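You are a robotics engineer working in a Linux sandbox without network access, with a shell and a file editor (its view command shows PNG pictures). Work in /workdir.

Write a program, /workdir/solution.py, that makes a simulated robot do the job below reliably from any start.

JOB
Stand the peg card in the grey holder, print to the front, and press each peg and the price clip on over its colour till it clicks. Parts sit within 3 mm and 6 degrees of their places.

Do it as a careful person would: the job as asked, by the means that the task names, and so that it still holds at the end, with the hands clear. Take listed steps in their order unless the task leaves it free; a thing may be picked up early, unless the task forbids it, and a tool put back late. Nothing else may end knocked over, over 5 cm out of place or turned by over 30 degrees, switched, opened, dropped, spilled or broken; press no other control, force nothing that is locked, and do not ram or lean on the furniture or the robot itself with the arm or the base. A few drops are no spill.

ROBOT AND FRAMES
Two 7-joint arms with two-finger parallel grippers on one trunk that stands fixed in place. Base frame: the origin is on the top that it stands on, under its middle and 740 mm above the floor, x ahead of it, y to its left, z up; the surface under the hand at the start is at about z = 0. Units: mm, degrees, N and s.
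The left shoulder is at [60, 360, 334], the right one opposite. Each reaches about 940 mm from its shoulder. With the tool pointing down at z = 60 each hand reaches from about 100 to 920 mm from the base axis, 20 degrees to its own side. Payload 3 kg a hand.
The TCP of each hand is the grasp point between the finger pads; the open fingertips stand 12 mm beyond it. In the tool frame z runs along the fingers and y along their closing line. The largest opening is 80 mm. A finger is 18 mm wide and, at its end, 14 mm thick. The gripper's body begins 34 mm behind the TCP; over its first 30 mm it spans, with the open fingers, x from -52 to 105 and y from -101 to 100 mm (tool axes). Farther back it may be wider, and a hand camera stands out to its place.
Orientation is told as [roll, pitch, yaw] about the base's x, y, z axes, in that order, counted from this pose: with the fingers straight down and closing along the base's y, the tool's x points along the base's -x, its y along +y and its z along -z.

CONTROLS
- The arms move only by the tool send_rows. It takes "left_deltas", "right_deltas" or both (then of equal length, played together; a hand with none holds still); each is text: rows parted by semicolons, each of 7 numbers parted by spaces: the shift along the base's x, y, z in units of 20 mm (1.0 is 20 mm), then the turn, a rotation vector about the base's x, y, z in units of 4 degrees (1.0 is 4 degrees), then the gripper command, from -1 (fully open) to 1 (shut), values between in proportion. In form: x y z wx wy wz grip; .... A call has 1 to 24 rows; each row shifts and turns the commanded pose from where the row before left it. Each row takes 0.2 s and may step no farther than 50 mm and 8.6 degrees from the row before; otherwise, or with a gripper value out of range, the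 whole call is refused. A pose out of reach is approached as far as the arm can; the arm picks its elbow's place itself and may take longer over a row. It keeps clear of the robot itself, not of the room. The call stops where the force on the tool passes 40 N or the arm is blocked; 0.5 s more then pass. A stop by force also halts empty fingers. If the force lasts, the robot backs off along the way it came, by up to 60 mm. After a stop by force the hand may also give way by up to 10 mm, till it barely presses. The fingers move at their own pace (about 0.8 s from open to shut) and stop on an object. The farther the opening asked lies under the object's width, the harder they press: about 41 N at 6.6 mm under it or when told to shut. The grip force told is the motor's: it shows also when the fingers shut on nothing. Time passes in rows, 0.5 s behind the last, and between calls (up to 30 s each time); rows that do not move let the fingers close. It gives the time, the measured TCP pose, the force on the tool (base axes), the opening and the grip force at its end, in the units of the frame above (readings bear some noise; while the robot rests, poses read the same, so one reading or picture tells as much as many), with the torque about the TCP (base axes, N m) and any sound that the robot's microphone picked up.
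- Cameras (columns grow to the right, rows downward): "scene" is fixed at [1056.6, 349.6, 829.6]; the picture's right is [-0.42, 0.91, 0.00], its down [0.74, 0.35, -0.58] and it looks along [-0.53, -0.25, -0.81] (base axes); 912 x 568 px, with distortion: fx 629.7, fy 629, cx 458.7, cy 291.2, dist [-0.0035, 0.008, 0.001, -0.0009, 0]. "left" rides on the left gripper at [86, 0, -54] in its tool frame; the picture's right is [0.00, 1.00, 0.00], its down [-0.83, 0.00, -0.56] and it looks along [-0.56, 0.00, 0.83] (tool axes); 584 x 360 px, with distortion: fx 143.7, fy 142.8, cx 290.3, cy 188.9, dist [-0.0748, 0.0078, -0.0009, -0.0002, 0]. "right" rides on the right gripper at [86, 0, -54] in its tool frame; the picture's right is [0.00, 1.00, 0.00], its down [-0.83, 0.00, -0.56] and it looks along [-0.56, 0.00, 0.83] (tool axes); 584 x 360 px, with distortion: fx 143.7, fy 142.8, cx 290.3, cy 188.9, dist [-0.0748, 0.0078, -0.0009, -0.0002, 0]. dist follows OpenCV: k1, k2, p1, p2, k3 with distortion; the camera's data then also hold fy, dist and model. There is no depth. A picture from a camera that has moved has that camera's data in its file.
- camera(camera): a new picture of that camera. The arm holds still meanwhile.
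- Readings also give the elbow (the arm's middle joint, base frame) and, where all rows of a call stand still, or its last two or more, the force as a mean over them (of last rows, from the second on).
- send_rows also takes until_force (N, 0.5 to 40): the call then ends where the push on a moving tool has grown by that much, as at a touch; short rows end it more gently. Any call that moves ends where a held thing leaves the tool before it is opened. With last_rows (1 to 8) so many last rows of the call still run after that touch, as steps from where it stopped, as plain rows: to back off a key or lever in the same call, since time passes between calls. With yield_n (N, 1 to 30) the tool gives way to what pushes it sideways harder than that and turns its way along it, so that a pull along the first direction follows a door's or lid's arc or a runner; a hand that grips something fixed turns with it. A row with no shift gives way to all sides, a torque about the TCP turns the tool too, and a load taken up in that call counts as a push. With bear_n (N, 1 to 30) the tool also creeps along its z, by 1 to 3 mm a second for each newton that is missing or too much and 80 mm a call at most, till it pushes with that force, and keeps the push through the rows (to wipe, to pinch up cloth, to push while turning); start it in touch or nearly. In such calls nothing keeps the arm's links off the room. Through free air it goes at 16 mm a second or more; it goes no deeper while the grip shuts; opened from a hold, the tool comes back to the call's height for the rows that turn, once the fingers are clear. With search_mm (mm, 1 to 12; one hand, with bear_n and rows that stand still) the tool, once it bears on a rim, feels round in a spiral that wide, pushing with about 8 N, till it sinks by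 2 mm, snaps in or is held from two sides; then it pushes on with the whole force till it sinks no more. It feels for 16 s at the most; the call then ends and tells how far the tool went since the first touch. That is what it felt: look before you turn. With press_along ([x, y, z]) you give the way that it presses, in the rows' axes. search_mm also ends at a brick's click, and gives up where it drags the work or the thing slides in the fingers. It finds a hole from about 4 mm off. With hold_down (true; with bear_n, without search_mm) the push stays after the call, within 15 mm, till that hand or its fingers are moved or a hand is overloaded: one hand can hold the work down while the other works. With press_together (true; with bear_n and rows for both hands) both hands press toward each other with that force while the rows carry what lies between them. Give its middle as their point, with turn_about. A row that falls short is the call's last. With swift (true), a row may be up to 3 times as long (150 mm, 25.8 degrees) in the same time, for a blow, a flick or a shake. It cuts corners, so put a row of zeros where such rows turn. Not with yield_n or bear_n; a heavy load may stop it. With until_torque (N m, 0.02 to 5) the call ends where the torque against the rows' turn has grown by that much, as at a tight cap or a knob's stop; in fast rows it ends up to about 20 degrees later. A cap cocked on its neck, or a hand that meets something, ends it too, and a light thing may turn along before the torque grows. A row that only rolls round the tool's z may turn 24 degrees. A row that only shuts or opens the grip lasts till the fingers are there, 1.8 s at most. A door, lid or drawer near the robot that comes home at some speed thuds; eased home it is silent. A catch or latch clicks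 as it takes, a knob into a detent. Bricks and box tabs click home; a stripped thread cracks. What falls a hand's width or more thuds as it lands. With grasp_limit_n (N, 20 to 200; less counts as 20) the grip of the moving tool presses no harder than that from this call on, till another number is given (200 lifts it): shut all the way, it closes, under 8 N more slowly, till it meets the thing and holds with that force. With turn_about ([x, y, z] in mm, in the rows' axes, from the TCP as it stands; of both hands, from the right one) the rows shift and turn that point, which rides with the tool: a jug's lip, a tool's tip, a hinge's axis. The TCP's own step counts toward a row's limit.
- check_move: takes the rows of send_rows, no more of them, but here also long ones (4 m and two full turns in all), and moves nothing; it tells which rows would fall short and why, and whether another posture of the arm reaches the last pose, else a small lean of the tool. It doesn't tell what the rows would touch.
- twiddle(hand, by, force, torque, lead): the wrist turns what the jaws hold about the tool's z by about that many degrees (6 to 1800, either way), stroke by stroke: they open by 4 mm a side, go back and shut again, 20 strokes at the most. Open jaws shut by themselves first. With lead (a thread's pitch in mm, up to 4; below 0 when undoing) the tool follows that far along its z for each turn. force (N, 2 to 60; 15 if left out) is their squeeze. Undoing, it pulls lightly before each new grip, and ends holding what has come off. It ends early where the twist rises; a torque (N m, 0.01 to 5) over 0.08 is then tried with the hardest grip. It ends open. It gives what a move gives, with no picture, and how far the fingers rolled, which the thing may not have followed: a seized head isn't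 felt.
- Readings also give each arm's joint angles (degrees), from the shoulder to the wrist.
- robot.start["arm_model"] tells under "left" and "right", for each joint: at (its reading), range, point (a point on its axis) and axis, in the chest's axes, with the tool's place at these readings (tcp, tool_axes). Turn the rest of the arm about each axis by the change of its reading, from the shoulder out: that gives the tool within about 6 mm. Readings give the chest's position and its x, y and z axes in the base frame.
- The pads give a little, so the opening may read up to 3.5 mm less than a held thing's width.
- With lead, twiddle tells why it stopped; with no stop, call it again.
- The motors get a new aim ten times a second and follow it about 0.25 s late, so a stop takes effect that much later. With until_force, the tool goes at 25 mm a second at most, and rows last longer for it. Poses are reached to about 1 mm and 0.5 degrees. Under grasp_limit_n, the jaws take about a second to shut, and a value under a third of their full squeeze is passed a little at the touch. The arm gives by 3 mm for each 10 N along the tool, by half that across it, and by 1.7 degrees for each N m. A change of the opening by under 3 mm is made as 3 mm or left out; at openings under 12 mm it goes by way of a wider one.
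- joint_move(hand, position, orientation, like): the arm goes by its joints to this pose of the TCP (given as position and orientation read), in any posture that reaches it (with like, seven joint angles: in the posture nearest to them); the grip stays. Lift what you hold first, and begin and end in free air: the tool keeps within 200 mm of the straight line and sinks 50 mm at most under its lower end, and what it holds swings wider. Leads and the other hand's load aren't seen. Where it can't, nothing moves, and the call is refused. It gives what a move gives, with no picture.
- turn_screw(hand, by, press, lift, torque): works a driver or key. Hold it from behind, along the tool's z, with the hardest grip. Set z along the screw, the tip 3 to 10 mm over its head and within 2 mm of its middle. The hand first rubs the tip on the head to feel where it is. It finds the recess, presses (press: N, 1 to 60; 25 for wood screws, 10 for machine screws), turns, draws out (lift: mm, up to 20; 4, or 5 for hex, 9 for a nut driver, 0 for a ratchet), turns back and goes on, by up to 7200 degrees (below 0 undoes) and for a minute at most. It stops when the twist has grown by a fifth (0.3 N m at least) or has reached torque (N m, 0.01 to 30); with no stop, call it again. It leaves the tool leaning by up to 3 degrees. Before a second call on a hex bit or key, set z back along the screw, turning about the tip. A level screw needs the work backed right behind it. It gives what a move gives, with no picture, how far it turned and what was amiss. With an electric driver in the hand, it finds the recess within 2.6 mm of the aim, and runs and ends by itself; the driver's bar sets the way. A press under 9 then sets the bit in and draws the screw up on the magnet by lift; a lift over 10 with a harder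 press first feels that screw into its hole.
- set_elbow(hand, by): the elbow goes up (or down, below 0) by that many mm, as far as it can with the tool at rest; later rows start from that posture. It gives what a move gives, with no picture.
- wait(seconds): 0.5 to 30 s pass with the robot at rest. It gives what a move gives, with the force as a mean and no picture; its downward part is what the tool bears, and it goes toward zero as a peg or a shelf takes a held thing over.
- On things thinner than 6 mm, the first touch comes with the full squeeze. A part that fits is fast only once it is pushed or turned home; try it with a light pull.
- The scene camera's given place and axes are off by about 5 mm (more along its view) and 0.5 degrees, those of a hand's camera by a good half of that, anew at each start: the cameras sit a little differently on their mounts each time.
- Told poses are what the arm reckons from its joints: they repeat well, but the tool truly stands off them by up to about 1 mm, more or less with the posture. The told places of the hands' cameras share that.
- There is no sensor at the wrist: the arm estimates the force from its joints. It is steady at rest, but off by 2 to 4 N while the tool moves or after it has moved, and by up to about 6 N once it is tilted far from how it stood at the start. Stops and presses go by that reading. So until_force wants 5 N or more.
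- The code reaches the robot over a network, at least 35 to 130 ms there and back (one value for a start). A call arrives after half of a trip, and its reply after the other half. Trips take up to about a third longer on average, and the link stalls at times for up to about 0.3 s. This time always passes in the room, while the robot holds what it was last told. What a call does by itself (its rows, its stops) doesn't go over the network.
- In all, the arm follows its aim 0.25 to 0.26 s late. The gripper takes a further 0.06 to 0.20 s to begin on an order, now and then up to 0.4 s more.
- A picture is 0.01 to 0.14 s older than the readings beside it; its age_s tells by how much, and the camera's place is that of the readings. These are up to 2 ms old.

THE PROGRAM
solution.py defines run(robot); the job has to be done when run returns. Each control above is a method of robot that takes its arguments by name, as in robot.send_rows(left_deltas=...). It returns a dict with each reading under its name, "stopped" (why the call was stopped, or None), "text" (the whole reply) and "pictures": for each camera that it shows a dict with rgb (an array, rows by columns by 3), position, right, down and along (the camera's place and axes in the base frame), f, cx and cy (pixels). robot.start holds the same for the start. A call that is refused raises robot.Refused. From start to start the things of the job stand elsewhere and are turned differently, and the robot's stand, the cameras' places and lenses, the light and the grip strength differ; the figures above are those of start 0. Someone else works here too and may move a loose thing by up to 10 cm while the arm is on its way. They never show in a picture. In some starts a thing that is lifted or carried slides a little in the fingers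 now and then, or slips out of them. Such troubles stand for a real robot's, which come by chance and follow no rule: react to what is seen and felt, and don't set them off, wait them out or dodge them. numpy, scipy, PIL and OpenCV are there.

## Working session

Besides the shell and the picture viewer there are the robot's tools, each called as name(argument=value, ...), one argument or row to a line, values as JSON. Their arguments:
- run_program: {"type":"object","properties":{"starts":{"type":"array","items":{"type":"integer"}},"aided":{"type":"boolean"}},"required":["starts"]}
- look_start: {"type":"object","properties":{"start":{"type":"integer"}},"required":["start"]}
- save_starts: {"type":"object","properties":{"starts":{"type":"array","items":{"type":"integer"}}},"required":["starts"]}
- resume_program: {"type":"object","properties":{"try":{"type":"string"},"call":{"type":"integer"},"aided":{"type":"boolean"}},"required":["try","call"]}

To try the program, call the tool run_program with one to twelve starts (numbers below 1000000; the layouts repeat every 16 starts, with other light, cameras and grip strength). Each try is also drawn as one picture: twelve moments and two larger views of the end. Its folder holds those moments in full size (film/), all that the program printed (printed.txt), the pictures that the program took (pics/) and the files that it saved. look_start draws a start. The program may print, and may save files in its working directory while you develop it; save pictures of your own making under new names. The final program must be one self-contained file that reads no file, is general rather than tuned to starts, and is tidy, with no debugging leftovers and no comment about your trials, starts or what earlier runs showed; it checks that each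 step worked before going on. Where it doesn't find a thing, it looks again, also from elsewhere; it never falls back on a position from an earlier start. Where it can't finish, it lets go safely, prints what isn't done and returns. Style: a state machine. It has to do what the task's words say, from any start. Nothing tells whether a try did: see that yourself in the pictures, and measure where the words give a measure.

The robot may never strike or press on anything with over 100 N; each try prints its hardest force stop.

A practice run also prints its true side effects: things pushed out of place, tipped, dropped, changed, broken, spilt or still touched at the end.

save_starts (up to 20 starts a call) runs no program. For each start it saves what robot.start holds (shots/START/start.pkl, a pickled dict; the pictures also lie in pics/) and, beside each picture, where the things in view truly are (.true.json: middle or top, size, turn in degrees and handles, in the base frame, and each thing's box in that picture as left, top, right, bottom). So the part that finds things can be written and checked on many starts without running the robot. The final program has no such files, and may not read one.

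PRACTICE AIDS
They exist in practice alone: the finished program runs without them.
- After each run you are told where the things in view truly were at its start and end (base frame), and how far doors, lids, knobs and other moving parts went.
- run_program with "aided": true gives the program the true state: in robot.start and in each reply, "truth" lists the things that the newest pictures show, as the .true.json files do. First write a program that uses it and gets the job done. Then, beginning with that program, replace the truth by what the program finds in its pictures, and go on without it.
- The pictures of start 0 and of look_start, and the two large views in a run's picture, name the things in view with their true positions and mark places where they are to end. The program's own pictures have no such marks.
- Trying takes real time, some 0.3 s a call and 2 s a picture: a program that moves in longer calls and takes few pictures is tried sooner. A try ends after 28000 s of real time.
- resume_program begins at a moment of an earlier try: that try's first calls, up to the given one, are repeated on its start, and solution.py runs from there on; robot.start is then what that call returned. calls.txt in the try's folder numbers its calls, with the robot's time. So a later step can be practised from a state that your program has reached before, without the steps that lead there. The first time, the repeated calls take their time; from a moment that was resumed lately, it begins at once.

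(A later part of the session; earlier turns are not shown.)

```bash
cd /workdir && cat src/40_survey.py src/45_scene.py
```

```text
# ---------------------------------------------------------------- finding the things

def probes(colour, xs, ys, z, weight):
    return [(colour, x, y, z, weight / (len(xs) * len(ys))) for x in xs for y in ys]


def spread(half, count):
    return np.linspace(-half, half, count)


def plinth_probes(colour, half_length, half_width, z, count):
    """A low block of one colour with bare table round it."""
    xs = spread(half_length - 6, count)
    return (probes(colour, xs, spread(half_width - 6, 2), z, .7)
            + probes('table', xs, spread(half_width + 14, 2), 0, .3)
            + probes(colour, xs, spread(half_width + 14, 2), z, -.4)
            + probes(colour, spread(half_length + 8, 2), spread(half_width - 6, 2), z, -.2))


HOLDER_PROBES = plinth_probes('grey', 162, 20, 10, 12)
RAIL_PROBES = plinth_probes('wood', 110, 26, RAIL_FLOOR, 8)
CLIP_PROBES = ([probe for z in (30, 45, 59) for probe in probes(CLIP_COLOUR, spread(8, 3), [0], z, 1 / 3)]
               + probes(CLIP_COLOUR, spread(8, 3), spread(12, 2), 62, -.3))
CARD_PROBES = (probes('blue', spread(142, 12), [0], REST_FLOOR + 37, .35)
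               + probes('white', spread(130, 2), [0], REST_FLOOR + 14, .15)
               + probes(CLIP_COLOUR, BAR_PLACES[-1] + spread(6, 3), [0], REST_FLOOR + 68, .15)
               + probes(CLIP_COLOUR, BAR_PLACES[-1] + spread(6, 3), [0], REST_FLOOR + 94, .15)
               + [probe for colour in PEG_COLOURS for z in (68, 94)
                  for probe in probes(colour, BAR_PLACES[:-1], [0], REST_FLOOR + z, .2)])
LEAFLET_PROBES = (probes('table', spread(195, 6), [-14], 0, .3)
                  + probes('table', spread(195, 6), [7], 14, -.3)
                  + [probe for z in (14, 80, 160) for y in [z * LEAFLET_SLOPE]
                     for probe in probes('white', spread(198, 5), [y], z, .1)
                     + probes('table', spread(198, 2), [y], z, -.4)
                     + probes('table', spread(225, 2), [y], z, .2)])


class Plan:
    """Maps of the table on which several pictures vote for a colour at a height."""

    CELL = 3.0
    CORNER = np.array([30., -510.])
    SIZE = (340, 350)

    def __init__(self, pictures):
        self.pictures, self.pixels, self.layers = pictures, {}, {}
        self.cells = self.CORNER + self.CELL * np.indices(self.SIZE)[::-1].transpose(1, 2, 0)

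    def layer(self, colour, z):
        if z not in self.pixels:
            points = np.dstack([self.cells, np.full(self.SIZE, z)])
            self.pixels[z] = [picture.project(points) for picture in self.pictures]
        if (colour, z) not in self.layers:
            votes = voters = 0
            for picture, pixels in zip(self.pictures, self.pixels[z]):
                shown = picture.shows(pixels)
                votes = votes + shown * picture.read(picture.colours[colour], pixels)
                voters = voters + shown
            self.layers[colour, z] = (votes / np.maximum(voters, 2)).astype(np.float32)
        return self.layers[colour, z]

    def near(self, thing, margin):
        """The cells within a margin of the ground that a thing covers."""
        outline = (thing.cloud[:, :2] - self.CORNER) / self.CELL
        outside = np.ones(self.SIZE, np.uint8)
        cv2.fillConvexPoly(outside, cv2.convexHull(outline.round().astype(np.int32)), 0)
        return cv2.distanceTransform(outside, cv2.DIST_L2, 5) * self.CELL <= margin

    def search(self, pattern, yaws, least, count=1, apart=0.0, barred=None):
        """The best poses on the table for a pattern of probes."""
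        pad = int(max(np.hypot(x, y) for _, x, y, _, _ in pattern) / self.CELL) + 2
        padded = {(colour, z): np.pad(self.layer(colour, z), pad) for colour, _, _, z, _ in pattern}
        best, best_yaw = np.full(self.SIZE, -1, np.float32), np.zeros(self.SIZE)
        for yaw in yaws:
            score, turn = np.zeros(self.SIZE, np.float32), pose(yaw=yaw)[:2, :2]
            for colour, x, y, z, weight in pattern:
                i, j = pad + np.round(turn @ (x, y) / self.CELL).astype(int)
                score += np.float32(weight) * padded[colour, z][j:j + self.SIZE[0], i:i + self.SIZE[1]]
            best_yaw[score > best] = yaw
            best = np.maximum(best, score)
        if barred is not None:
            best[barred] = -1
        found = []
        while len(found) < count and best.max() > least:
            cell = np.unravel_index(best.argmax(), self.SIZE)
            found.append(pose((*self.cells[cell], 0), best_yaw[cell]))
            best[np.linalg.norm(self.cells - self.cells[cell], axis=2) <= apart] = -1
        return found


WIDE_SEARCH = (20, 14, 10, 6, 4, 3, 2.5, 2.5)
WELL_SEEN, PARTLY_SEEN = .62, .3        # shares of a thing's edges that are found
STANDING = (2, 1, .5, 3, .1, .3)        # play of the card in the holder
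LEANING = (.3, .2, 0, 3, 0, .15)
RIDING = (4, .5, 4, .5, 5, .5)          # play of a part on the card
ANYHOW = (10, 10, 10, 20, 20, 20)


def colour_votes(pictures, colour, points):
    """The mean vote of the pictures for a colour, over the last but one axis of points."""
    votes = voters = 0
    for picture in pictures:
        pixels = picture.project(points)
        shown = picture.shows(pixels)
        votes = votes + (shown * picture.read(picture.colours[colour], pixels)).sum(-1)
        voters = voters + shown.sum(-1)
    return votes / np.maximum(voters, 2)


def colour_blob(pictures, colour, spot):
    """The pose, with z along it, of the patch near a spot that all pictures see in a colour; or None."""
    cells = spot + np.moveaxis(np.mgrid[-56:57:4, -56:57:4, -56:57:4], 0, -1)
    votes = colour_votes(pictures, colour, cells.reshape(-1, 1, 3)).reshape(cells.shape[:3])
    blobs, count = ndimage.label((votes > .7) & (cells[..., 2] > 0), np.ones((3, 3, 3)))
    if not count:
        return None
    nearness = np.exp(-np.linalg.norm(cells - spot, axis=-1) / 15)
    body = cells[blobs == 1 + ndimage.sum(nearness, blobs, range(1, count + 1)).argmax()]
    x, y, z = np.linalg.svd(body - body.mean(0), full_matrices=False)[2][0]
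    return pose(body.mean(0), *np.degrees([np.arctan2(y, x), np.arctan2(np.hypot(x, y), z)]))


def right_way_up(pictures, part):
    """Above 0 if the dark slot is at the foot of the part as it is placed, and a dark price at its head."""
    half_length, half_width, top = part.shape.bounds[:, 1]
    marks = [(0, half_length, 2, 1)] + [(90, half_width, 7, -1)] * (part.colour == CLIP_COLOUR)
    zs, contrasts = np.linspace(6, top / 2 - 6, 12), []
    for picture, side, (turn, depth, half, sign) in itertools.product(pictures, (0, 180), marks):
        face = part.T @ pose(yaw=side + turn) @ shift(depth)
        if face[:3, 0] @ unit(picture.T[:3, 3] - part.middle[:3, 3]) > .25:
            pixels = picture.project(apply(face, [[(0, y, z) for y in spread(half, 7)] for z in (*zs, *(top - zs))]))
            foot, head = picture.read(picture.rgb, pixels).max(2).min(1).reshape(2, -1).mean(1)
            contrasts.append(sign * (head - foot) / (head + foot + 1))
    return np.mean(contrasts or 0)


def gap_between(a, b):
    """The least distance from the points of one thing to the box round another."""
    points, (low, high) = apply(inverse(b.T) @ a.T, a.shape.cloud), b.shape.bounds.T
    return np.linalg.norm(points - np.clip(points, low, high), axis=1).min()


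def new_part(colour, T):
    return Thing('price clip' if colour == CLIP_COLOUR else f'{colour} peg', part_shape(colour), T, colour)


class Scene:
    """What is known of the things on the table."""

    def __init__(self):
        self.holder = self.card = self.rest = self.leaflet = None
        self.bar_colours = []
        self.rails = []
        self.waiting = []       # parts that are not on the card
        self.mounted = {}       # parts on the card, by their bar

    def things(self, *but):
        known = [self.holder, self.card, self.rest, self.leaflet,
                 *self.rails, *self.waiting, *self.mounted.values()]
        return [thing for thing in known if thing and thing not in but]

    @property
    def card_seat(self):
        return self.holder.T @ shift(z=HOLDER_FLOOR)

    @property
    def upright_card(self):
        """The card can lean and slide a little in the holder. This is its pose without the lean."""
        return self.card_seat @ shift((inverse(self.card_seat) @ self.card.T)[0, 3])

    def seat(self, bar, like=None):
        """The place of a part on the card; with like, the way round that is nearer to that pose."""
        T = self.card.T @ shift(BAR_PLACES[bar], 0, CARD_EDGE - slot_depth(self.bar_colours[bar]))
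        return T if like is None else facing_like(T, like)

    def seats(self, bar):
        """A peg may sit either way round; the clip keeps its front to the front."""
        turns = (0,) if self.bar_colours[bar] == CLIP_COLOUR else (0, 180)
        return [self.seat(bar) @ pose(yaw=turn) for turn in turns]

    def is_new(self, part):
        return all(distance(part.middle, other.middle) > 20 for other in self.things() if other.colour == part.colour)

    def lacks(self, colour):
        known = [part.colour for part in (*self.waiting, *self.mounted.values())]
        return known.count(colour) < self.bar_colours.count(colour)

    def bar_under(self, part):
        """The bare bar of its colour over which a part rides, or another on which it is fast; or None."""
        x, y, z = apply(inverse(self.card.T) @ part.T, (0, 0, slot_depth(part.colour)))
        bar = int(np.abs(BAR_PLACES - x).argmin())
        height, tilt = (30, 35) if self.bar_colours[bar] == part.colour else (3, 8)
        astride = abs(x - BAR_PLACES[bar]) < 8 and abs(y) < 4 and -4 < z - CARD_EDGE < height
        return bar if astride and tilt_of(part.T) < tilt and bar not in self.mounted else None

    def free_spots(self):
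        """Places in the middle of the table and before the card, the roomiest first."""
        spots = box_points(((380, 680), (-280, 280), (0, 0)), 50)
        spots = spots[apply(inverse(self.holder.T), spots)[:, 1] < -110]
        cloud = np.vstack([thing.cloud for thing in self.things()])
        room, _ = KDTree(cloud[:, :2]).query(spots[:, :2])
        return spots[np.argsort(-room)]

    def survey(self, pictures, card_stands):
        """Find all things in pictures that one hand took from several places."""
        if card_stands:
            if self.place_standing_card(pictures) < PARTLY_SEEN:
                raise Trouble('the card is not seen in the holder')
            fit(pictures, {self.card: STANDING}, self.things(), WIDE_SEARCH[2:], calibrate=True)
        else:
            self.find_holder_and_card(pictures)
        plan = Plan(pictures)
        self.find_leaflet(plan)
        self.find_waiting_parts(plan)
        plain = [self.card, *self.rails, *self.waiting] + [self.holder] * (not self.card_in_holder)
        fit(pictures, dict.fromkeys(plain, NEARLY_KNOWN), self.things(), (2, 2), calibrate=True)

    @property
    def card_in_holder(self):
        return distance(self.card.T, self.card_seat) < 12

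    def find_holder_and_card(self, pictures):
        plan = Plan(pictures)
        holders = plan.search(HOLDER_PROBES, range(-90, 90, 3), .35)
        cards = plan.search(CARD_PROBES, range(0, 360, 3), .2)
        if not ((holders or self.holder) and cards):
            raise Trouble('the holder or the card is not in sight')
        holder, T = self.holder or Thing('holder', holder_shape(), holders[0]), cards[0] @ shift(z=REST_FLOOR)
        for _ in range(2):
            bars = apply(T, [[(x, -1.5, z) for z in (65, 80, 95)] for x in BAR_PLACES[:-1]])
            votes = np.array([colour_votes(pictures, colour, bars) for colour in PEG_COLOURS])
            colours = [PEG_COLOURS[i] for i in votes.argmax(0)] + [CLIP_COLOUR]
            card = Thing('card', card_shape(colours), T)
            unknown = [card] if self.holder else [card, holder]
            seen = fit(pictures, dict.fromkeys(unknown, ON_TABLE), [holder], WIDE_SEARCH, calibrate=True)
            T = card.T
        if min(seen.values()) < WELL_SEEN:
            raise Trouble('the holder or the card is not seen clearly')
        self.holder, self.card, self.bar_colours = holder, card, colours
        holder.T, card.riders = facing_like(holder.T, T), self.mounted.values()
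        if not (self.rest and self.card_in_holder):
            self.rest = Thing('card rest', rest_shape(), T @ shift(z=-REST_FLOOR))

    def place_standing_card(self, pictures, play=STANDING):
        """Gives the share of the card, with the parts on it, that is seen standing in the holder."""
        guesses = [self.card.T] + [self.upright_card @ pose(roll=lean) for lean in (0, 3, -3)]
        return best_fit(pictures, self.card, guesses, play, self.things(), (8, 5, 3, 2, 2), .8)

    def riding_poses(self, part, bar):
        """Poses in which a part may sit astride the card near a bar."""
        notch = facing_like(self.card.T @ shift(BAR_PLACES[bar], 0, CARD_EDGE), part.T)
        return [notch @ pose((x, 0, z), 0, tilt) @ shift(z=-slot_depth(part.colour))
                for x in (0, 6, -6) for tilt in (0, 12, -12) for z in (0, 8, 16)]

    def place_mounted_part(self, pictures, bar):
        """Gives the share of a part that is seen on the card, at or near its seat."""
        part = self.mounted[bar]
        return best_fit(pictures, part, [part.T] + self.riding_poses(part, bar), RIDING, self.things(),
                        (5, 4, 3, 2, 2), .78)

    def find_leaflet(self, plan):
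        front = round(yaw_of(self.holder.T))
        behind = (plan.cells - self.holder.T[:2, 3]) @ self.holder.T[:2, 1] > 30
        guesses = plan.search(LEAFLET_PROBES, range(front - 39, front + 40, 3), .1, 3, 40, ~behind)
        if guesses:
            self.leaflet = Thing('leaflet', leaflet_shape(), guesses[0])
            best_fit(plan.pictures, self.leaflet, guesses, ON_TABLE, self.things(), (30, 30) + WIDE_SEARCH)

    def find_waiting_parts(self, plan):
        known, self.rails, self.waiting = self.waiting, [], []
        barred = plan.near(self.rest, 20) | plan.near(self.card, 20)
        for T in plan.search(RAIL_PROBES, range(-90, 90, 3), .4, 4, 60, barred):
            self.try_rail(plan.pictures, 220, [T], PEG_COLOURS)
        for T in plan.search(CLIP_PROBES, range(-90, 90, 15), .3, 2, 40, barred):
            self.try_rail(plan.pictures, 60, [T @ pose(yaw=yaw) for yaw in range(0, 180, 30)], [CLIP_COLOUR])
        for part in filter(self.is_new, known):
            if fit(plan.pictures, {part: np.zeros(6)}, self.things(), (4,))[part] > WELL_SEEN:
                self.waiting.append(part)

    def try_rail(self, pictures, length, guesses, colours):
        """Keep the guess at a rail that the pictures bear out best, with the parts on it."""
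        best, best_score = None, 0
        for T in guesses:
            rail = Thing('rail', rail_shape(length), T)
            fit(pictures, {rail: ON_TABLE}, self.things(), WIDE_SEARCH)
            rail.T = facing_like(rail.T, self.holder.T)
            if any(gap_between(rail, other) == 0 for other in self.rails):
                continue
            parts = self.parts_on(rail, pictures, colours)
            seen = fit(pictures, dict.fromkeys([rail] + parts, NEARLY_KNOWN), self.things(), (4, 3, 2))
            parts = [part for part in parts if seen[part] > .5]
            score = sum(seen[thing] for thing in [rail] + parts)
            if seen[rail] > WELL_SEEN and score > best_score:
                best, best_score = (rail, parts), score
        if best:
            self.rails.append(best[0])
            self.waiting += best[1]

    def stray_spots(self, pictures, colour):
        """Places on the card's edge and on the table where a colour shows outside the known things."""
        taken = [BAR_PLACES[bar] for bar, part in self.mounted.items() if part.colour == colour]
        xs = [x for x in spread(150, 61) if all(abs(x - other) > 14 for other in taken)]
        edge = apply(self.card.T, [[(x, 0, z) for z in (120, 128)] for x in xs])
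        votes = colour_votes(pictures, colour, edge)
        spots = [edge[votes.argmax(), 0]] if votes.max() > .55 else []
        coloured = self.things(self.holder, self.rest, *self.rails)
        plan = Plan([picture.without(coloured) for picture in pictures])
        barred = (np.abs(plan.cells - (530, 0)) > (430, 420)).any(2)
        for z in (8, 30):
            for T in plan.search(probes(colour, spread(3, 2), spread(3, 2), z, 1), [0], .4, 2, 60, barred):
                barred |= np.linalg.norm(plan.cells - T[:2, 3], axis=2) < 50
                spots.append(at_height(T, z)[:3, 3])
        return spots

    def find_stray(self, pictures, colour, spot):
        """The part of that colour near a spot, however it lies; or None."""
        blob = colour_blob(pictures, colour, spot)
        if blob is None:
            return None
        part, found = new_part(colour, np.eye(4)), []
        middle = part.middle
        guesses = [raised(blob, z) @ pose(yaw=spin, roll=end) @ inverse(middle)
                   for z in (0, -14) for spin in (0, 45, 90, 135) for end in (0, 180)]
        x, y, z = apply(inverse(self.card.T), blob[:3, 3])
        if abs(y) < 15 and z > CARD_EDGE - 20:
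            guesses += self.riding_poses(part, np.abs(BAR_PLACES - x).argmin())[:9]
        for part.T in guesses:
            seen = fit(pictures, {part: ANYHOW}, self.things(), (10, 7, 5, 4, 3, 2, 2), pivot=middle)[part]
            found.append((seen + .4 * right_way_up(pictures, part), seen, part.T))
        _, seen, part.T = max(found, key=lambda each: each[0])
        note('stray', colour, [round(float(seen), 2)], part.middle[:3, 3], part.T[:3, 2], part.T[:3, 1])
        self.found = found  # DEV
        return part if seen > .75 else None

    @staticmethod
    def parts_on(rail, pictures, colours):
        xs = np.arange(*rail.shape.bounds[0] + (5, -5))
        scores = []
        for colour in colours:
            half, _, top = part_shape(colour).bounds[:, 1]
            inside, beside = (
                colour_votes(pictures, colour, apply(rail.T, [
                    [(x + dx, 0, RAIL_FLOOR + top - dz) for dx in offsets for dz in (5, 15, 25)] for x in xs]))
                for offsets in (spread(half - 2, 3), spread(half + 10, 2)))
            scores.append(inside - .3 * beside)
        scores, parts = np.array(scores), []
        while scores.max() > .35:
            colour, at = np.unravel_index(scores.argmax(), scores.shape)
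            parts.append(new_part(colours[colour], rail.T @ shift(xs[at], 0, RAIL_FLOOR)))
            scores[:, np.abs(xs - xs[at]) < 26] = 0
        return parts
```

```bash
cd /workdir && cat src/50_arm.py src/60_planner.py
```

```text
# ---------------------------------------------------------------- arms

ROW_SHIFT, ROW_TURN, CALL_ROWS = 44.0, 7.8, 24
WRIST = (88.0, 0.0, 207.0)      # the forearm's end in the wrist's frame
WRIST_RANGE = (200.0, 708.0)    # its distance from the shoulder
UPPER_ARM, FOREARM = 326.6, 392.8
ELBOW_OFFSET = 12.1             # by so many degrees the forearm's axis passes over the elbow
ROLL_RANGE, LEAST_BEND = 160.0, 3.0


class Trouble(Exception):
    """A step did not go as planned."""


def step_between(A, B):
    """The shift and the rotation vector, in the base's axes, that lead from A to B."""
    return B[:3, 3] - A[:3, 3], to_twist(B @ inverse(A))[3:]


def stepped(T, move, turn):
    return from_twist(np.r_[T[:3, 3] + move, turn]) @ shift(*-T[:3, 3]) @ T


def line(A, B, step=ROW_SHIFT):
    """The poses after A on the straight way to B."""
    move, turn = step_between(A, B)
    count = int(max(np.linalg.norm(move) / step, np.linalg.norm(turn) / ROW_TURN)) + 1
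    return [stepped(A, part * move, part * turn) for part in np.arange(1, count + 1) / count]


class Arm:
    """One arm with its hand and camera. Both arms share the newest readings."""

    def __init__(self, robot, name, readings):
        self.robot, self.name, self.readings = robot, name, readings
        self.shoulder = np.add(readings['chest position'], readings['arm_model'][name]['point'][1])
        self.side = np.sign(self.shoulder[1])
        self.asked_opening = self.opening
        self.mount = np.zeros(6)
        self.heard = ''
        self.held = None
        self.strain = np.zeros(6)       # by how much the commanded pose leads the hand

    def reading(self, key):
        return self.readings[f'{self.name}_{key}']

    @property
    def T(self):
        return pose(self.reading('position'), *self.reading('orientation')[::-1])

    @property
    def opening(self):
        return self.reading('gripper_width')

    @property
    def force(self):
        return np.array(self.reading('ft_force'))

    @property
    def holds(self):
        return self.held is not None and abs(self.opening - self.held.width) < self.held.tolerance

    @property
    def twisted(self):
        """Moves by rows wind the upper arm up little by little, toward the ends of its joints."""
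        return abs(self.reading('joint angles')[2]) > 85

    def to_polar(self, T):
        """Bearing and range from the shoulder, height, the wrist's roll, and two leans."""
        x, y, _ = T[:3, 3] - self.shoulder
        bearing = np.degrees(np.arctan2(y, x))
        yaw = np.degrees(np.arctan2(T[1, 0] - T[0, 1], T[0, 0] + T[1, 1]))
        lean = to_twist(pose(yaw=-yaw) @ T)[3:5]
        return np.r_[bearing, np.hypot(x, y), T[2, 3], wrap(yaw - bearing + 45 * self.side), lean]

    def from_polar(self, bearing, radius, z, roll, *lean):
        return (pose((*self.shoulder[:2], z), bearing) @ pose((radius, 0, 0), roll - 45 * self.side)
                @ from_twist(np.r_[0, 0, 0, lean, 0]))

    def swing(self, A, B):
        """The poses after A on an arc round the shoulder to B, within the wrist's range."""
        a, b = self.to_polar(A), self.to_polar(B)
        bearing, radius, z, roll, *lean = b - a
        length = np.linalg.norm([np.radians(bearing) * max(a[1], b[1]), radius, z])
        turn = abs(bearing + roll) + np.linalg.norm(lean)
        count = int(max(length / ROW_SHIFT, turn / ROW_TURN)) + 1
        return [self.from_polar(*q) for q in np.linspace(a, b, count + 1)[1:]]

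    def from_nearer_shoulder(self, T):
        return np.r_[T[:2, 3] - np.copysign(self.shoulder[:2], T[:2, 3]), 0]

    def roll_to(self, T):
        return abs(self.to_polar(T)[3] - self.to_polar(self.T)[3])

    def wrist_frame(self, T):
        """The hand's frame, rolled till its x points toward the shoulder."""
        x, y, _ = apply(inverse(T), self.shoulder)
        return T @ pose(yaw=np.degrees(np.arctan2(y, x)))

    def spans(self, T):
        """Whether the arm's lengths allow this pose, with the wrist neither rolled too far nor straight."""
        x, y, z = apply(self.wrist_frame(T), WRIST) - self.shoulder
        stretch = np.linalg.norm([x, y, z])
        if not WRIST_RANGE[0] < stretch < WRIST_RANGE[1]:
            return False
        fold = np.arccos((stretch ** 2 + FOREARM ** 2 - UPPER_ARM ** 2) / (2 * stretch * FOREARM))
        outward_lean = np.arctan2(T[:2, 2] @ unit([x, y]), T[2, 2])
        bend = 90 - ELBOW_OFFSET + np.degrees(np.arcsin(z / stretch) - fold + outward_lean)
        return bend > LEAST_BEND and abs(self.to_polar(T)[3]) < ROLL_RANGE

    def rows(self, poses):
        """The rows that lead from the first pose through the others, as a named argument."""
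        grip = np.clip(1 - self.asked_opening / 40, -1, 1)
        steps = [step_between(A, B) for A, B in zip(poses, poses[1:])]
        text = '; '.join(' '.join(f'{v:.5f}' for v in (*move / 20, *turn / 4, grip)) for move, turn in steps)
        return {f'{self.name}_deltas': text}

    def can_follow(self, legs):
        """Ask the robot whether the legs, each a list of poses, are in reach one after another."""
        for stride in itertools.count(1):
            poses = [T for leg in legs for T in leg[::-stride][::-1]]
            if len(poses) <= CALL_ROWS:
                break
        try:
            return 'fall short' not in self.robot.check_move(**self.rows([self.T] + poses))['text']
        except self.robot.Refused:
            return False

    def follow(self, poses, **options):
        """Move through the poses. Gives why the move was stopped, or None."""
        poses, self.heard = [self.T] + poses, ''
        for i in range(0, len(poses) - 1, CALL_ROWS):
            reply = self.robot.send_rows(**self.rows(poses[i:i + CALL_ROWS + 1]), **options)
            self.readings.update(reply)
            self.heard += str(reply.get('heard') or '')
            if self.held:
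                self.held.thing.T = self.T @ inverse(self.held.T)
            if reply['stopped']:
                return reply['stopped']
        return None

    def travel(self, poses):
        stopped = self.follow(poses)
        if stopped or distance(self.T, poses[-1]) > 12:
            raise Trouble(f'the {self.name} hand did not arrive: {stopped or "out of reach"}')

    def reposture(self, goal, joints):
        """Go by the joints, high above the table, which also untwists the arm."""
        orientation = Rotation.from_matrix(goal[:3, :3]).as_euler('xyz', degrees=True)
        try:
            self.readings.update(self.robot.joint_move(
                hand=self.name, position=goal[:3, 3].tolist(), orientation=orientation.tolist(), like=joints))
        except self.robot.Refused:
            self.travel(self.swing(self.T, goal))

    def move(self, goal, step=ROW_SHIFT, **options):
        return self.follow(line(self.T, goal, step), **options)

    def settle(self, goal, within=.8):
        """Make a short move in free air, and correct it if the hand is not quite there."""
        for _ in range(2):
            move, turn = step_between(self.T, goal)
            if max(np.linalg.norm(move), np.linalg.norm(turn)) > within and self.move(goal, 8):
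                raise Trouble(f'the {self.name} hand was stopped')

    def push(self, goal):
        """Move a few mm against a load, under which the arm gives way."""
        stopped = self.move(goal, 3)
        self.strain = (self.strain + np.concatenate(step_between(self.T, goal))) * (not stopped)
        return stopped

    def relax(self):
        """Take the load off that pushing has built up, and stay in place."""
        self.move(stepped(self.T, *-self.strain.reshape(2, 3)), 4)
        self.strain = np.zeros(6)

    def set_opening(self, width):
        self.asked_opening = width
        self.move(self.T)

    def look(self):
        data = self.robot.camera(camera=self.name)['pictures'][self.name]
        return Picture(data, self.mount, self.T, self.opening)

    def calibrate(self):
        """Correct the camera's mount by the pads, as they show at two openings."""
        pictures = []
        for opening in (30, 80):
            self.set_opening(opening)
            pictures.append(self.look())
        fit(pictures, {}, (), WIDE_SEARCH, calibrate=True)


# ---------------------------------------------------------------- planning the moves

TRAVEL_GAP, WORK_GAP = 14.0, 1.5    # kept from all things in free travel, and close to the work
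SHOULDER_ROOM = 300.0               # a raised hand stays this far from the shoulders
HOVER, CARD_HOVER, TRAVEL_HEIGHT = 32.0, 60.0, 220.0
NUDGES = ((0, 0), (0, 1), (0, -1), (1, 0), (-1, 0), (0, 2), (0, -2))
VIEW_SHIFTS = sorted(itertools.product((0, 40, 80, 140, 200), (0, 5, -5, 10, -10)),       # mm up, degrees round
                     key=lambda pair: pair[0] + 12 * abs(pair[1]))
WRIST_BOX = np.array([((0, 145), (-85, 85), (152, 270))])


def clearance(poses, boxes, things):
    """The least gap, up to 30 mm, from the boxes at these poses to the things and the table."""
    cloud = np.vstack([np.empty((0, 3))] + [thing.cloud for thing in things])
    least, outermost = 30.0, corners(boxes)
    for T in poses:
        placed = apply(T, outermost)
        low, high = placed.min(0), placed.max(0)
        near = cloud[cloud[:, 2] > low[2] - least]
        near = apply(inverse(T), near[((near > low - least) & (near < high + least)).all(1)])[:, None]
        gaps = np.linalg.norm(near - np.clip(near, boxes[..., 0], boxes[..., 1]), axis=2)
        least = min(low[2], gaps.min(initial=least))
    return least


@dataclass
class Grasp:
    """A way to hold a thing: T is the hand's pose in the thing's frame."""
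    thing: Thing
    T: np.ndarray
    width: float
    opening: float
    cost: float = 0.0
    tolerance: float = 2.5          # of the width
    misses: int = 0                 # attempts at fitting the thing that have failed
    origin: np.ndarray = None       # where the thing was taken from

    @property
    def hand(self):
        return self.thing.T @ self.T

    def nudge(self, size):
        """A small shift that differs from one attempt to the next."""
        return shift(*np.multiply(size, NUDGES[self.misses % len(NUDGES)]))


def card_grasps(card):
    return [Grasp(card, pose((0, 0, z), turn, lean), 3.0, 36.0, 3 * lean)
            for turn in (0, 180) for lean, z in ((0, 79), (8, 83))]


def part_grasp(part, z, turn, lean, cost, back=0.0):
    """A grasp across a part at some height. Unturned, it is by the broad sides."""
    half_length, half_width, _ = part.shape.bounds[:, 1]
    width, room = (2 * half_length, 12) if turn % 180 else (2 * half_width, 16)
    return Grasp(part, pose(yaw=turn) @ pose((back, 0, z), 0, lean), width, width + room, cost)


def head_grasps(part):
    """Grasps from above: by the broad sides, with the fingertips if need be, or by the top of the other two."""
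    top = part.shape.bounds[2, 1]
    for turn, lean in itertools.product((0, 180), (0, 10, -10, 18, -18, 25, -25, 32, 39, 46, 53)):
        cost = abs(lean) + 4 * (lean < 0)
        yield part_grasp(part, top - 8 + max(lean - 25, 0) / 3, turn, lean, cost)
        yield part_grasp(part, top + 3.5, turn + 90, lean, cost + 70)
        if lean > 40:
            yield part_grasp(part, top - 8, turn, lean, cost + 10, back=7)


def waist_grasps(part):
    top = part.shape.bounds[2, 1]
    return [part_grasp(part, top - depth, turn, lean, 25 - depth + abs(lean))
            for turn in (0, 180) for depth in (25, 18, 12) for lean in (0, 10, -10, 20, -20)]


def loose_grasps(part, card):
    """Grasps for a part that lies anyhow.

    The best are across its head and allow standing it up. Next to the card there is room only
    for fingers that close along that, and they take the part whichever way it turns between them.
    """
    top, (x, y, _), middle = part.shape.bounds[2, 1], part.T[:3, 2], part.middle[:3, 3]
    across = [part_grasp(part, z, turn, lean, cost + abs(lean) + 100 * (not -50 < lean < 62))
              for turn in range(0, 360, 90) for lean in np.arange(-180, 180, 7.5)
              for z, cost in ((top - 12, 0), (top / 2, 150), (12, 200))]
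    wide = [Grasp(part, inverse(part.T) @ pose(middle, yaw + turn) @ pose((back * np.sign(lean), 0, 0), 0, lean),
                  42, 80, 500 + 5 * back, tolerance=34)
            for yaw in (np.degrees(np.arctan2(y, x)), yaw_of(card.T)) for turn in (90, -90)
            for lean in range(-54, 55, 3) for back in (0, 3, 6)]
    for grasp in across + (wide if tilt_of(part.T) > 1 else []):
        if tilt_of(grasp.hand) < 58 and abs(grasp.hand[2, 1]) < .35:
            least = max(0, WORK_GAP + 1.1 - clearance([grasp.hand], hand_boxes(grasp.opening), ()))
            for rise in np.arange(least, 13, 5):
                yield replace(grasp, T=inverse(part.T) @ raised(grasp.hand, rise),
                              cost=grasp.cost + tilt_of(grasp.hand) / 3 + 2 * rise)


class Planner:
    """Finds and follows ways for the hands that keep clear of the things in the scene."""

    def __init__(self, scene):
        self.scene = scene

    def gap(self, arm, poses, opening, ignore=()):
        """The least gap on a way, for the hand, the wrist behind it, and what it holds."""
        held = arm.held
        things = self.scene.things(held and held.thing, *ignore)
        poses = poses[:1] + [T for A, B in zip(poses, poses[1:]) for T in line(A, B, 9)]
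        sway = np.outer((0, 1, 0), (-1, 1)) * tilt_of(poses[-1]) / 2
        bodies = [(poses, hand_boxes(opening)), (map(arm.wrist_frame, poses), WRIST_BOX + sway)]
        if held:
            bodies.append(([T @ inverse(held.T) for T in poses], held.thing.shape.bounds[None]))
        return min(clearance(*body, things) for body in bodies)

    def gates(self, arm, T, z, opening):
        """Poses at height z that the hand can rise to from T in a straight line."""
        away = arm.from_nearer_shoulder(T)
        missing = SHOULDER_ROOM - np.linalg.norm(away)
        gates = [at_height(T, max(z, T[2, 3]))]
        if missing > 0:
            ways = [apply(pose(yaw=turn), unit(away)) * missing * (1 + abs(turn) / 140)
                    for turn in np.array([35, 0, 70, -35, -70]) * np.sign(T[1, 3])]
            gates = [shift(*way) @ gates[0] for way in ways] + gates
        least = min(5.0, self.gap(arm, [T], opening)) - .5
        return [gate for gate in gates if arm.spans(gate) and self.gap(arm, [T, gate], opening) > least]

    def routes(self, arm, goal, opening):
        """Ways to the goal, the lowest first: up, round the shoulder, and down."""
        start = arm.T
        low, high = sorted((start[2, 3], goal[2, 3]))
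        high = max(low, min(high, TRAVEL_HEIGHT))
        for z in np.r_[high + np.array([0, 25, 50, 80, 120, 170, 230]), evenly(high, low, 60)[1:]]:
            for up, down in itertools.product(self.gates(arm, start, z, opening)[:2],
                                              self.gates(arm, goal, z, opening)[:2]):
                arc = arm.swing(up, down)
                if all(map(arm.spans, arc)) and self.gap(arm, [up] + arc, opening) > TRAVEL_GAP:
                    yield line(start, up, 36), arc, line(down, goal, 30)

    def way(self, arm, goal, opening=None, beyond=()):
        """The poses of a route that the robot says it can follow, and go on from; or None."""
        for legs in itertools.islice(self.routes(arm, goal, opening or arm.opening), 2):
            if arm.can_follow([*legs, *([T] for T in beyond)]):
                return [T for leg in legs for T in leg + leg[-1:] * (len(leg) > 1)]
        return None

    def go(self, arm, goals, room=WORK_GAP):
        """Travel to the first of the goals that is free and can be reached, and give it."""
        for goal in filter(arm.spans, goals):
            if self.gap(arm, [goal], arm.opening) > room and (poses := self.way(arm, goal)):
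                arm.travel(poses)
                return goal
        raise Trouble(f'the {arm.name} hand has no free way')

    def view(self, arm, T):
        """Take a picture from this pose, or from one near it that is in reach."""
        bearing, radius, z, roll, *lean = arm.to_polar(T)
        roll = np.clip(roll, 10 - ROLL_RANGE, ROLL_RANGE - 10)
        self.go(arm, [arm.from_polar(bearing + aside * arm.side, np.clip(radius, 300, 740), z + up, roll, *lean)
                      for up, aside in VIEW_SHIFTS], TRAVEL_GAP)
        return arm.look()
```

```bash
cd /workdir && sed -n 1,300p src/70_job.py
```

```text
# ---------------------------------------------------------------- the job

SURVEY_VIEWS = ((280, 150, 0), (400, 190, 90), (620, 150, 90), (730, 130, 180))     # ahead, to the front, yaw
SURVEY_HEIGHT = 310.0
LOW_PARK = (400, 470, [-30, 0, 127, 0, 83, 0])      # range, height, and the joints after the first
HIGH_PARK = (380, 720, [-10, 0, 72, 0, 118, 0])
CARRY_HEIGHTS = (35, 60, 95)            # of the card's foot over the table
PLACE_ERROR, TURN_ERROR, LEAN_ERROR = 2.5, 4.5, 1.3
HARDEST_PRESS = 33.0
CARD_SLIDING = (10, .5, 10, 1, 8, .5)   # play of a thing in the fingers
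PART_SLIDING = (.4, .5, 4, .5, 6, .5)
CLEAR_SLIDE = (2, 0, 3.5, 3, 6, 3)      # less than this cannot be told from the camera's error
MOST_TROUBLES = 12                      # in a row, with no step done between them
MOST_TRIES, MOST_REGRIPS = 8, 4         # for one bar
MOST_STATES = 300


def misplacement(thing, place):
    """How far the middle of a thing is off its place, as a share of what is accepted."""
    twist = to_twist(inverse(thing.middle) @ place @ inverse(thing.T) @ thing.middle)
    return max(np.linalg.norm(twist[:3]) / PLACE_ERROR, np.linalg.norm(twist[3:]) / TURN_ERROR)


def feet_off(card, place):
    """How far the card's two lower corners are off a place at most: along, across and upward."""
    feet = np.array([(-150, 0, 0), (150, 0, 0)])
    return np.abs(apply(inverse(place) @ card.T, feet) - feet).max(0)


class Job:
    """The state machine. Each state does one step, checks it, and gives the next state."""

    def __init__(self, robot):
        readings = dict(robot.start)
        self.robot = robot
        self.arms = [Arm(robot, name, readings) for name in ('left', 'right')]
        self.front_arm, self.back_arm = self.arms
        self.arm = self.front_arm
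        self.scene = Scene()
        self.planner = Planner(self.scene)
        self.card_stands = False
        self.bar = None                 # the colour bar that is being served
        self.spots = []                 # where a stray part for it may be
        self.clicked, self.searched = set(), set()
        self.troubles = 0
        self.tries, self.regrips = Counter(), Counter()
        self.tried_grasps = []

    def run(self):
        state = self.begin
        for _ in range(MOST_STATES):
            note('STATE', state.__name__, self.bar)
            try:
                state = state()
            except (Trouble, self.robot.Refused) as trouble:
                print(f'{state.__name__}: {trouble}')
                note('TROUBLE', trouble)
                self.troubles += 1
                self.tries[self.bar] += 1
                state = self.recover
            if state is None or self.troubles > MOST_TROUBLES:
                break
        self.finish()

    # ------------------------------------------------------------ states: the card

    def begin(self):
        """The arm on the side that the print faces, where the rails stand, does most of the work."""
        hands = {arm.name: (arm.T, arm.opening) for arm in self.arms}
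        plan = Plan([Picture(data, np.zeros(6), *hands.get(name, ()))
                     for name, data in self.robot.start['pictures'].items()])
        leftward = (sum(-T[1, 1] for T in plan.search(CARD_PROBES, range(0, 360, 4), 0))
                    + sum(np.clip(T[1, 3] / 150, -1, 1) for T in plan.search(RAIL_PROBES, range(-90, 90, 6), 0, 2, 120)))
        if leftward < 0:
            self.swap_arms()
        for arm in self.arms:
            if arm.T[2, 3] < SURVEY_HEIGHT:
                arm.move(at_height(arm.T, SURVEY_HEIGHT))
            arm.calibrate()
        note('begin', leftward, [arm.mount for arm in self.arms])
        return self.survey

    def survey(self):
        scene = self.scene
        scene.survey(self.table_views(), self.card_stands)
        note('survey', self.arm.mount, [(p.name, p.T[:2, 3].round(1).tolist()) for p in scene.things()])
        if self.card_stands:
            return self.take_part
        return self.check_card if scene.card_in_holder else self.take_card

    def take_card(self):
        """A hand sees a card that it holds only edge on, so one carries while the other watches."""
        scene, before = self.scene, self.scene.card.T
        self.planner.go(self.front_arm, [scene.holder.T @ pose((x, -205, 230), 90, -25) for x in (0, 50, -50)])
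        self.arm = self.back_arm
        grasp = self.approach(card_grasps(scene.card), CARD_HOVER)
        seen = fit([self.front_arm.look()], dict.fromkeys((scene.card, scene.holder), NEARLY_KNOWN),
                   scene.things(), (3, 2, 2))
        note('rest', *seen.values(), to_twist(inverse(before) @ scene.card.T), to_twist(grasp.T))
        if seen[scene.card] < WELL_SEEN or distance(before, scene.card.T) > 4:
            raise Trouble('the card is not where it was')
        self.grip(grasp, CARRY_HEIGHTS[0] - REST_FLOOR)
        return self.carry_card

    def carry_card(self):
        """Carry it one short step, so low that it stays between the fingers even if it slides down."""
        arm, card, seat = self.arm, self.scene.card, self.scene.card_seat
        self.watch_card()
        if arm.held.T[2, 3] > CARD_EDGE - 10:
            return self.regrip_card
        ways = [[at_height(upright(T), z) for T in (card.T, seat)] for z in CARRY_HEIGHTS]
        level, goal = next((way for way in ways if self.planner.gap(arm, way @ arm.held.T, arm.opening) > 4), ways[0])
        if (feet_off(card, goal) < (1, 2, 3)).all():
            return self.stand_card
        share = min(1, 15 / feet_off(card, goal).max()) * (feet_off(card, level)[2] < 3)
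        arm.move(stepped(level, *np.multiply(share, step_between(level, goal))) @ arm.held.T, 8)
        return self.carry_card

    def regrip_card(self):
        """Rest a card that has slid on what is under it, and take it lower down."""
        arm, card = self.arm, self.scene.card
        self.touch_down()
        self.watch_card()
        grasp = min(card_grasps(card), key=lambda grasp: grasp.cost + arm.roll_to(grasp.hand))
        grasp.origin = arm.held.origin
        arm.set_opening(13)
        arm.held = None
        self.grip(grasp, 0)
        return self.carry_card

    def stand_card(self):
        arm, card, seat = self.arm, self.scene.card, self.scene.card_seat
        for height, aim in ((12, seat @ arm.held.nudge(.7)), (-1.5, seat)):
            arm.move(raised(aim @ arm.held.T, height), 2, until_force=7)
            self.watch_card()
            if feet_off(card, raised(seat, max(height, 0)))[2] > 3:
                arm.held.misses += 1
                raise Trouble('the card does not go into the holder')
        self.release(CARD_HOVER)
        return self.check_card

    def check_card(self):
        scene = self.scene
        seen = scene.place_standing_card(self.card_views((-75, 75), -60))
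        note('card', seen, to_twist(inverse(scene.card_seat) @ scene.card.T))
        if seen < WELL_SEEN or distance(scene.card.T, scene.card_seat) > 4:
            raise Trouble('the card does not stand in the holder')
        self.card_stands, self.troubles = True, 0
        return self.take_part

    # ------------------------------------------------------------ states: the pegs and the clip

    def take_part(self):
        scene = self.scene
        bare = [bar for bar in range(len(BAR_PLACES)) if bar not in scene.mounted and self.tries[bar] < MOST_TRIES]
        if not bare:
            return self.inspect
        for self.bar in bare:
            if scene.lacks(self.colour) and self.colour not in self.searched:
                return self.search
        for self.bar in bare:
            if grasp := self.approach_with_either(self.options()):
                break
        else:
            return self.search
        part, before = grasp.thing, grasp.thing.T
        seen = fit([self.arm.look()], {part: (4, 4, 0, 0, 0, 1)}, scene.things())
        note('hover', part.name, round(seen[part], 2), to_twist(inverse(before) @ part.T), to_twist(grasp.T))
        if seen[part] < WELL_SEEN or distance(before, part.T) > 4:
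            if self.troubles % 2:
                return self.doubt(part)
            raise Trouble(f'the {part.name} is not where it was')
        self.grip(grasp, HOVER)
        return self.slide_on

    def slide_on(self):
        """Carry the part over its bar, line it up with the card as that leans, and lower it."""
        arm, scene, held = self.arm, self.scene, self.arm.held
        part, depth = held.thing, slot_depth(held.thing.colour)
        seats = sorted(scene.seats(self.bar),
                       key=lambda seat: 30 * self.shortfall(arm, seat, held) + arm.roll_to(seat @ held.T))
        self.planner.go(arm, [raised(seat @ held.T, depth + 25) for seat in seats])
        for _ in range(3):
            picture = arm.look()
            self.watch_part(picture)
            seen = scene.place_standing_card([picture], LEANING)
            note('lean', round(seen, 2), to_twist(inverse(scene.card_seat) @ scene.card.T))
            if seen < PARTLY_SEEN:
                raise Trouble('the card is not seen under the hand')
            seat = scene.seat(self.bar, part.T) @ held.nudge((1, 2.5))
            aside = np.linalg.norm((inverse(seat) @ part.T)[:2, 3])
            arm.settle(seat @ shift(z=depth + 13) @ held.T)
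            if aside < 4:
                break
        arm.move(seat @ shift(z=max(depth - 14, depth / 2)) @ held.T, 5, until_force=7)
        note('slid', (inverse(seat) @ part.T)[:3, 3] - (0, 0, depth))
        if part.T[2, 3] > seat[2, 3] + depth - 8 or not arm.holds:
            raise Trouble(f'the {part.name} does not slide on')
        return self.press_on

    def press_on(self):
        """Set the card upright by the part, and press that straight down."""
        arm, scene, held = self.arm, self.scene, self.arm.held
        part, height = held.thing, arm.T[2, 3]
        scene.card.move_to(scene.upright_card)
        seat = scene.seat(self.bar, part.T)
        short = min(self.shortfall(arm, seat, held), slot_depth(part.colour) / 2)
        arm.settle(at_height(seat @ held.T, height), 1.5)
        seen_home = part not in scene.waiting and abs(part.T[2, 3] - seat[2, 3]) < 1.5
        heard, force = self.press(seat @ held.T, short)
        heard += self.release(HOVER + 18)
        if part in scene.waiting:
            scene.waiting.remove(part)
            scene.mounted[self.bar] = part
        if heard.rfind('snap') > heard.rfind('pop') or seen_home and force > HARDEST_PRESS - 3:
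            self.clicked.add(self.bar)
            self.troubles = 0
        elif 'pop' in heard:
            self.clicked.discard(self.bar)
        if self.bar in self.clicked:
            part.T = seat
        if (short or self.bar not in self.clicked) and self.regrips[self.bar] < 2:
            return self.regrip
        return self.take_part

    def regrip(self):
        """Take a part that sits on the card anew, lower down and by its broad sides."""
        self.regrips[self.bar] += 1
        self.check_parts(BAR_PLACES[self.bar] + spread(25, 2), [self.bar])
        self.grip(self.approach(waist_grasps(self.scene.mounted[self.bar]), HOVER + 18), 0)
        return self.press_on

    def inspect(self):
        scene = self.scene
        self.check_parts((-90, 0, 90), list(scene.mounted))
        wrong = self.wrong_bars()
        if abs(to_twist(inverse(scene.card_seat) @ scene.card.T)[3]) > LEAN_ERROR:
            wrong += sorted(scene.mounted, key=lambda bar: abs(BAR_PLACES[bar]))[:1]
        note('wrong', wrong, to_twist(inverse(scene.card_seat) @ scene.card.T))
        for self.bar in wrong:
            if self.regrips[self.bar] < MOST_REGRIPS:
                return self.regrip
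        return None

    # ------------------------------------------------------------ states: putting things right

    def recover(self):
        arm, scene = self.arm, self.scene
        self.robot.camera(camera='scene')  # DEV
        if arm.holds and arm.held.thing is scene.card:
            return self.carry_card
        if arm.holds and arm.held.thing in scene.waiting:
            arm.held.misses += 1
            arm.move(raised(arm.T, 35), 15)
            return self.slide_on if arm.held.misses < 4 and tilt_of(arm.held.origin) < 1 else self.set_down
        if arm.held:
            self.release(0)
        if arm.T[2, 3] < SURVEY_HEIGHT:
            arm.move(raised(arm.T, 50), 15)
        if not scene.holder:
            self.swap_arms()
        self.park(arm)
        return self.survey

    def search(self):
        """Look all over the table and the card for a part that does not stand ready."""
        scene = self.scene
        self.searched.add(self.colour)
        self.tries[self.bar] += 1
        if self.spare_part and not scene.lacks(self.colour):
            return self.doubt(self.spare_part) if tilt_of(self.spare_part.T) > 1 else self.pick_up
        pictures = self.table_views() + self.card_views((110, -110), 60, SURVEY_HEIGHT)
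        self.spots = scene.stray_spots(pictures, self.colour)
        note('spots', self.colour, self.spots)
        return self.examine

    def examine(self):
        """Look closely and from three sides at a spot where a part may be."""
        scene = self.scene
        if not self.spots:
            raise Trouble(f'no {self.colour} part is in sight')
        spot = self.spots.pop(0)
        part = scene.find_stray(self.close_views(spot), self.colour, spot)
        if part is None or not scene.is_new(part):
            return self.examine
        if (bar := scene.bar_under(part)) is not None:
            self.bar, scene.mounted[bar] = bar, part
            return self.regrip
        scene.waiting.append(part)
        if tilt_of(part.T) > 6:
            return self.pick_up
        part.T = upright(part.middle) @ inverse(part.middle) @ part.T
        return self.take_part

    def pick_up(self):
        """Take a part that lies, or that stands where no grasp allows fitting it."""
        part = self.spare_part
        ways = [(arm, grasp) for grasp in loose_grasps(part, self.scene.card) for arm in self.arms]
        grasp = self.approach_with_either(way for room in (2.5, 1.5, .3) for way in self.feasible(ways, HOVER, room))
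        if not grasp:
```

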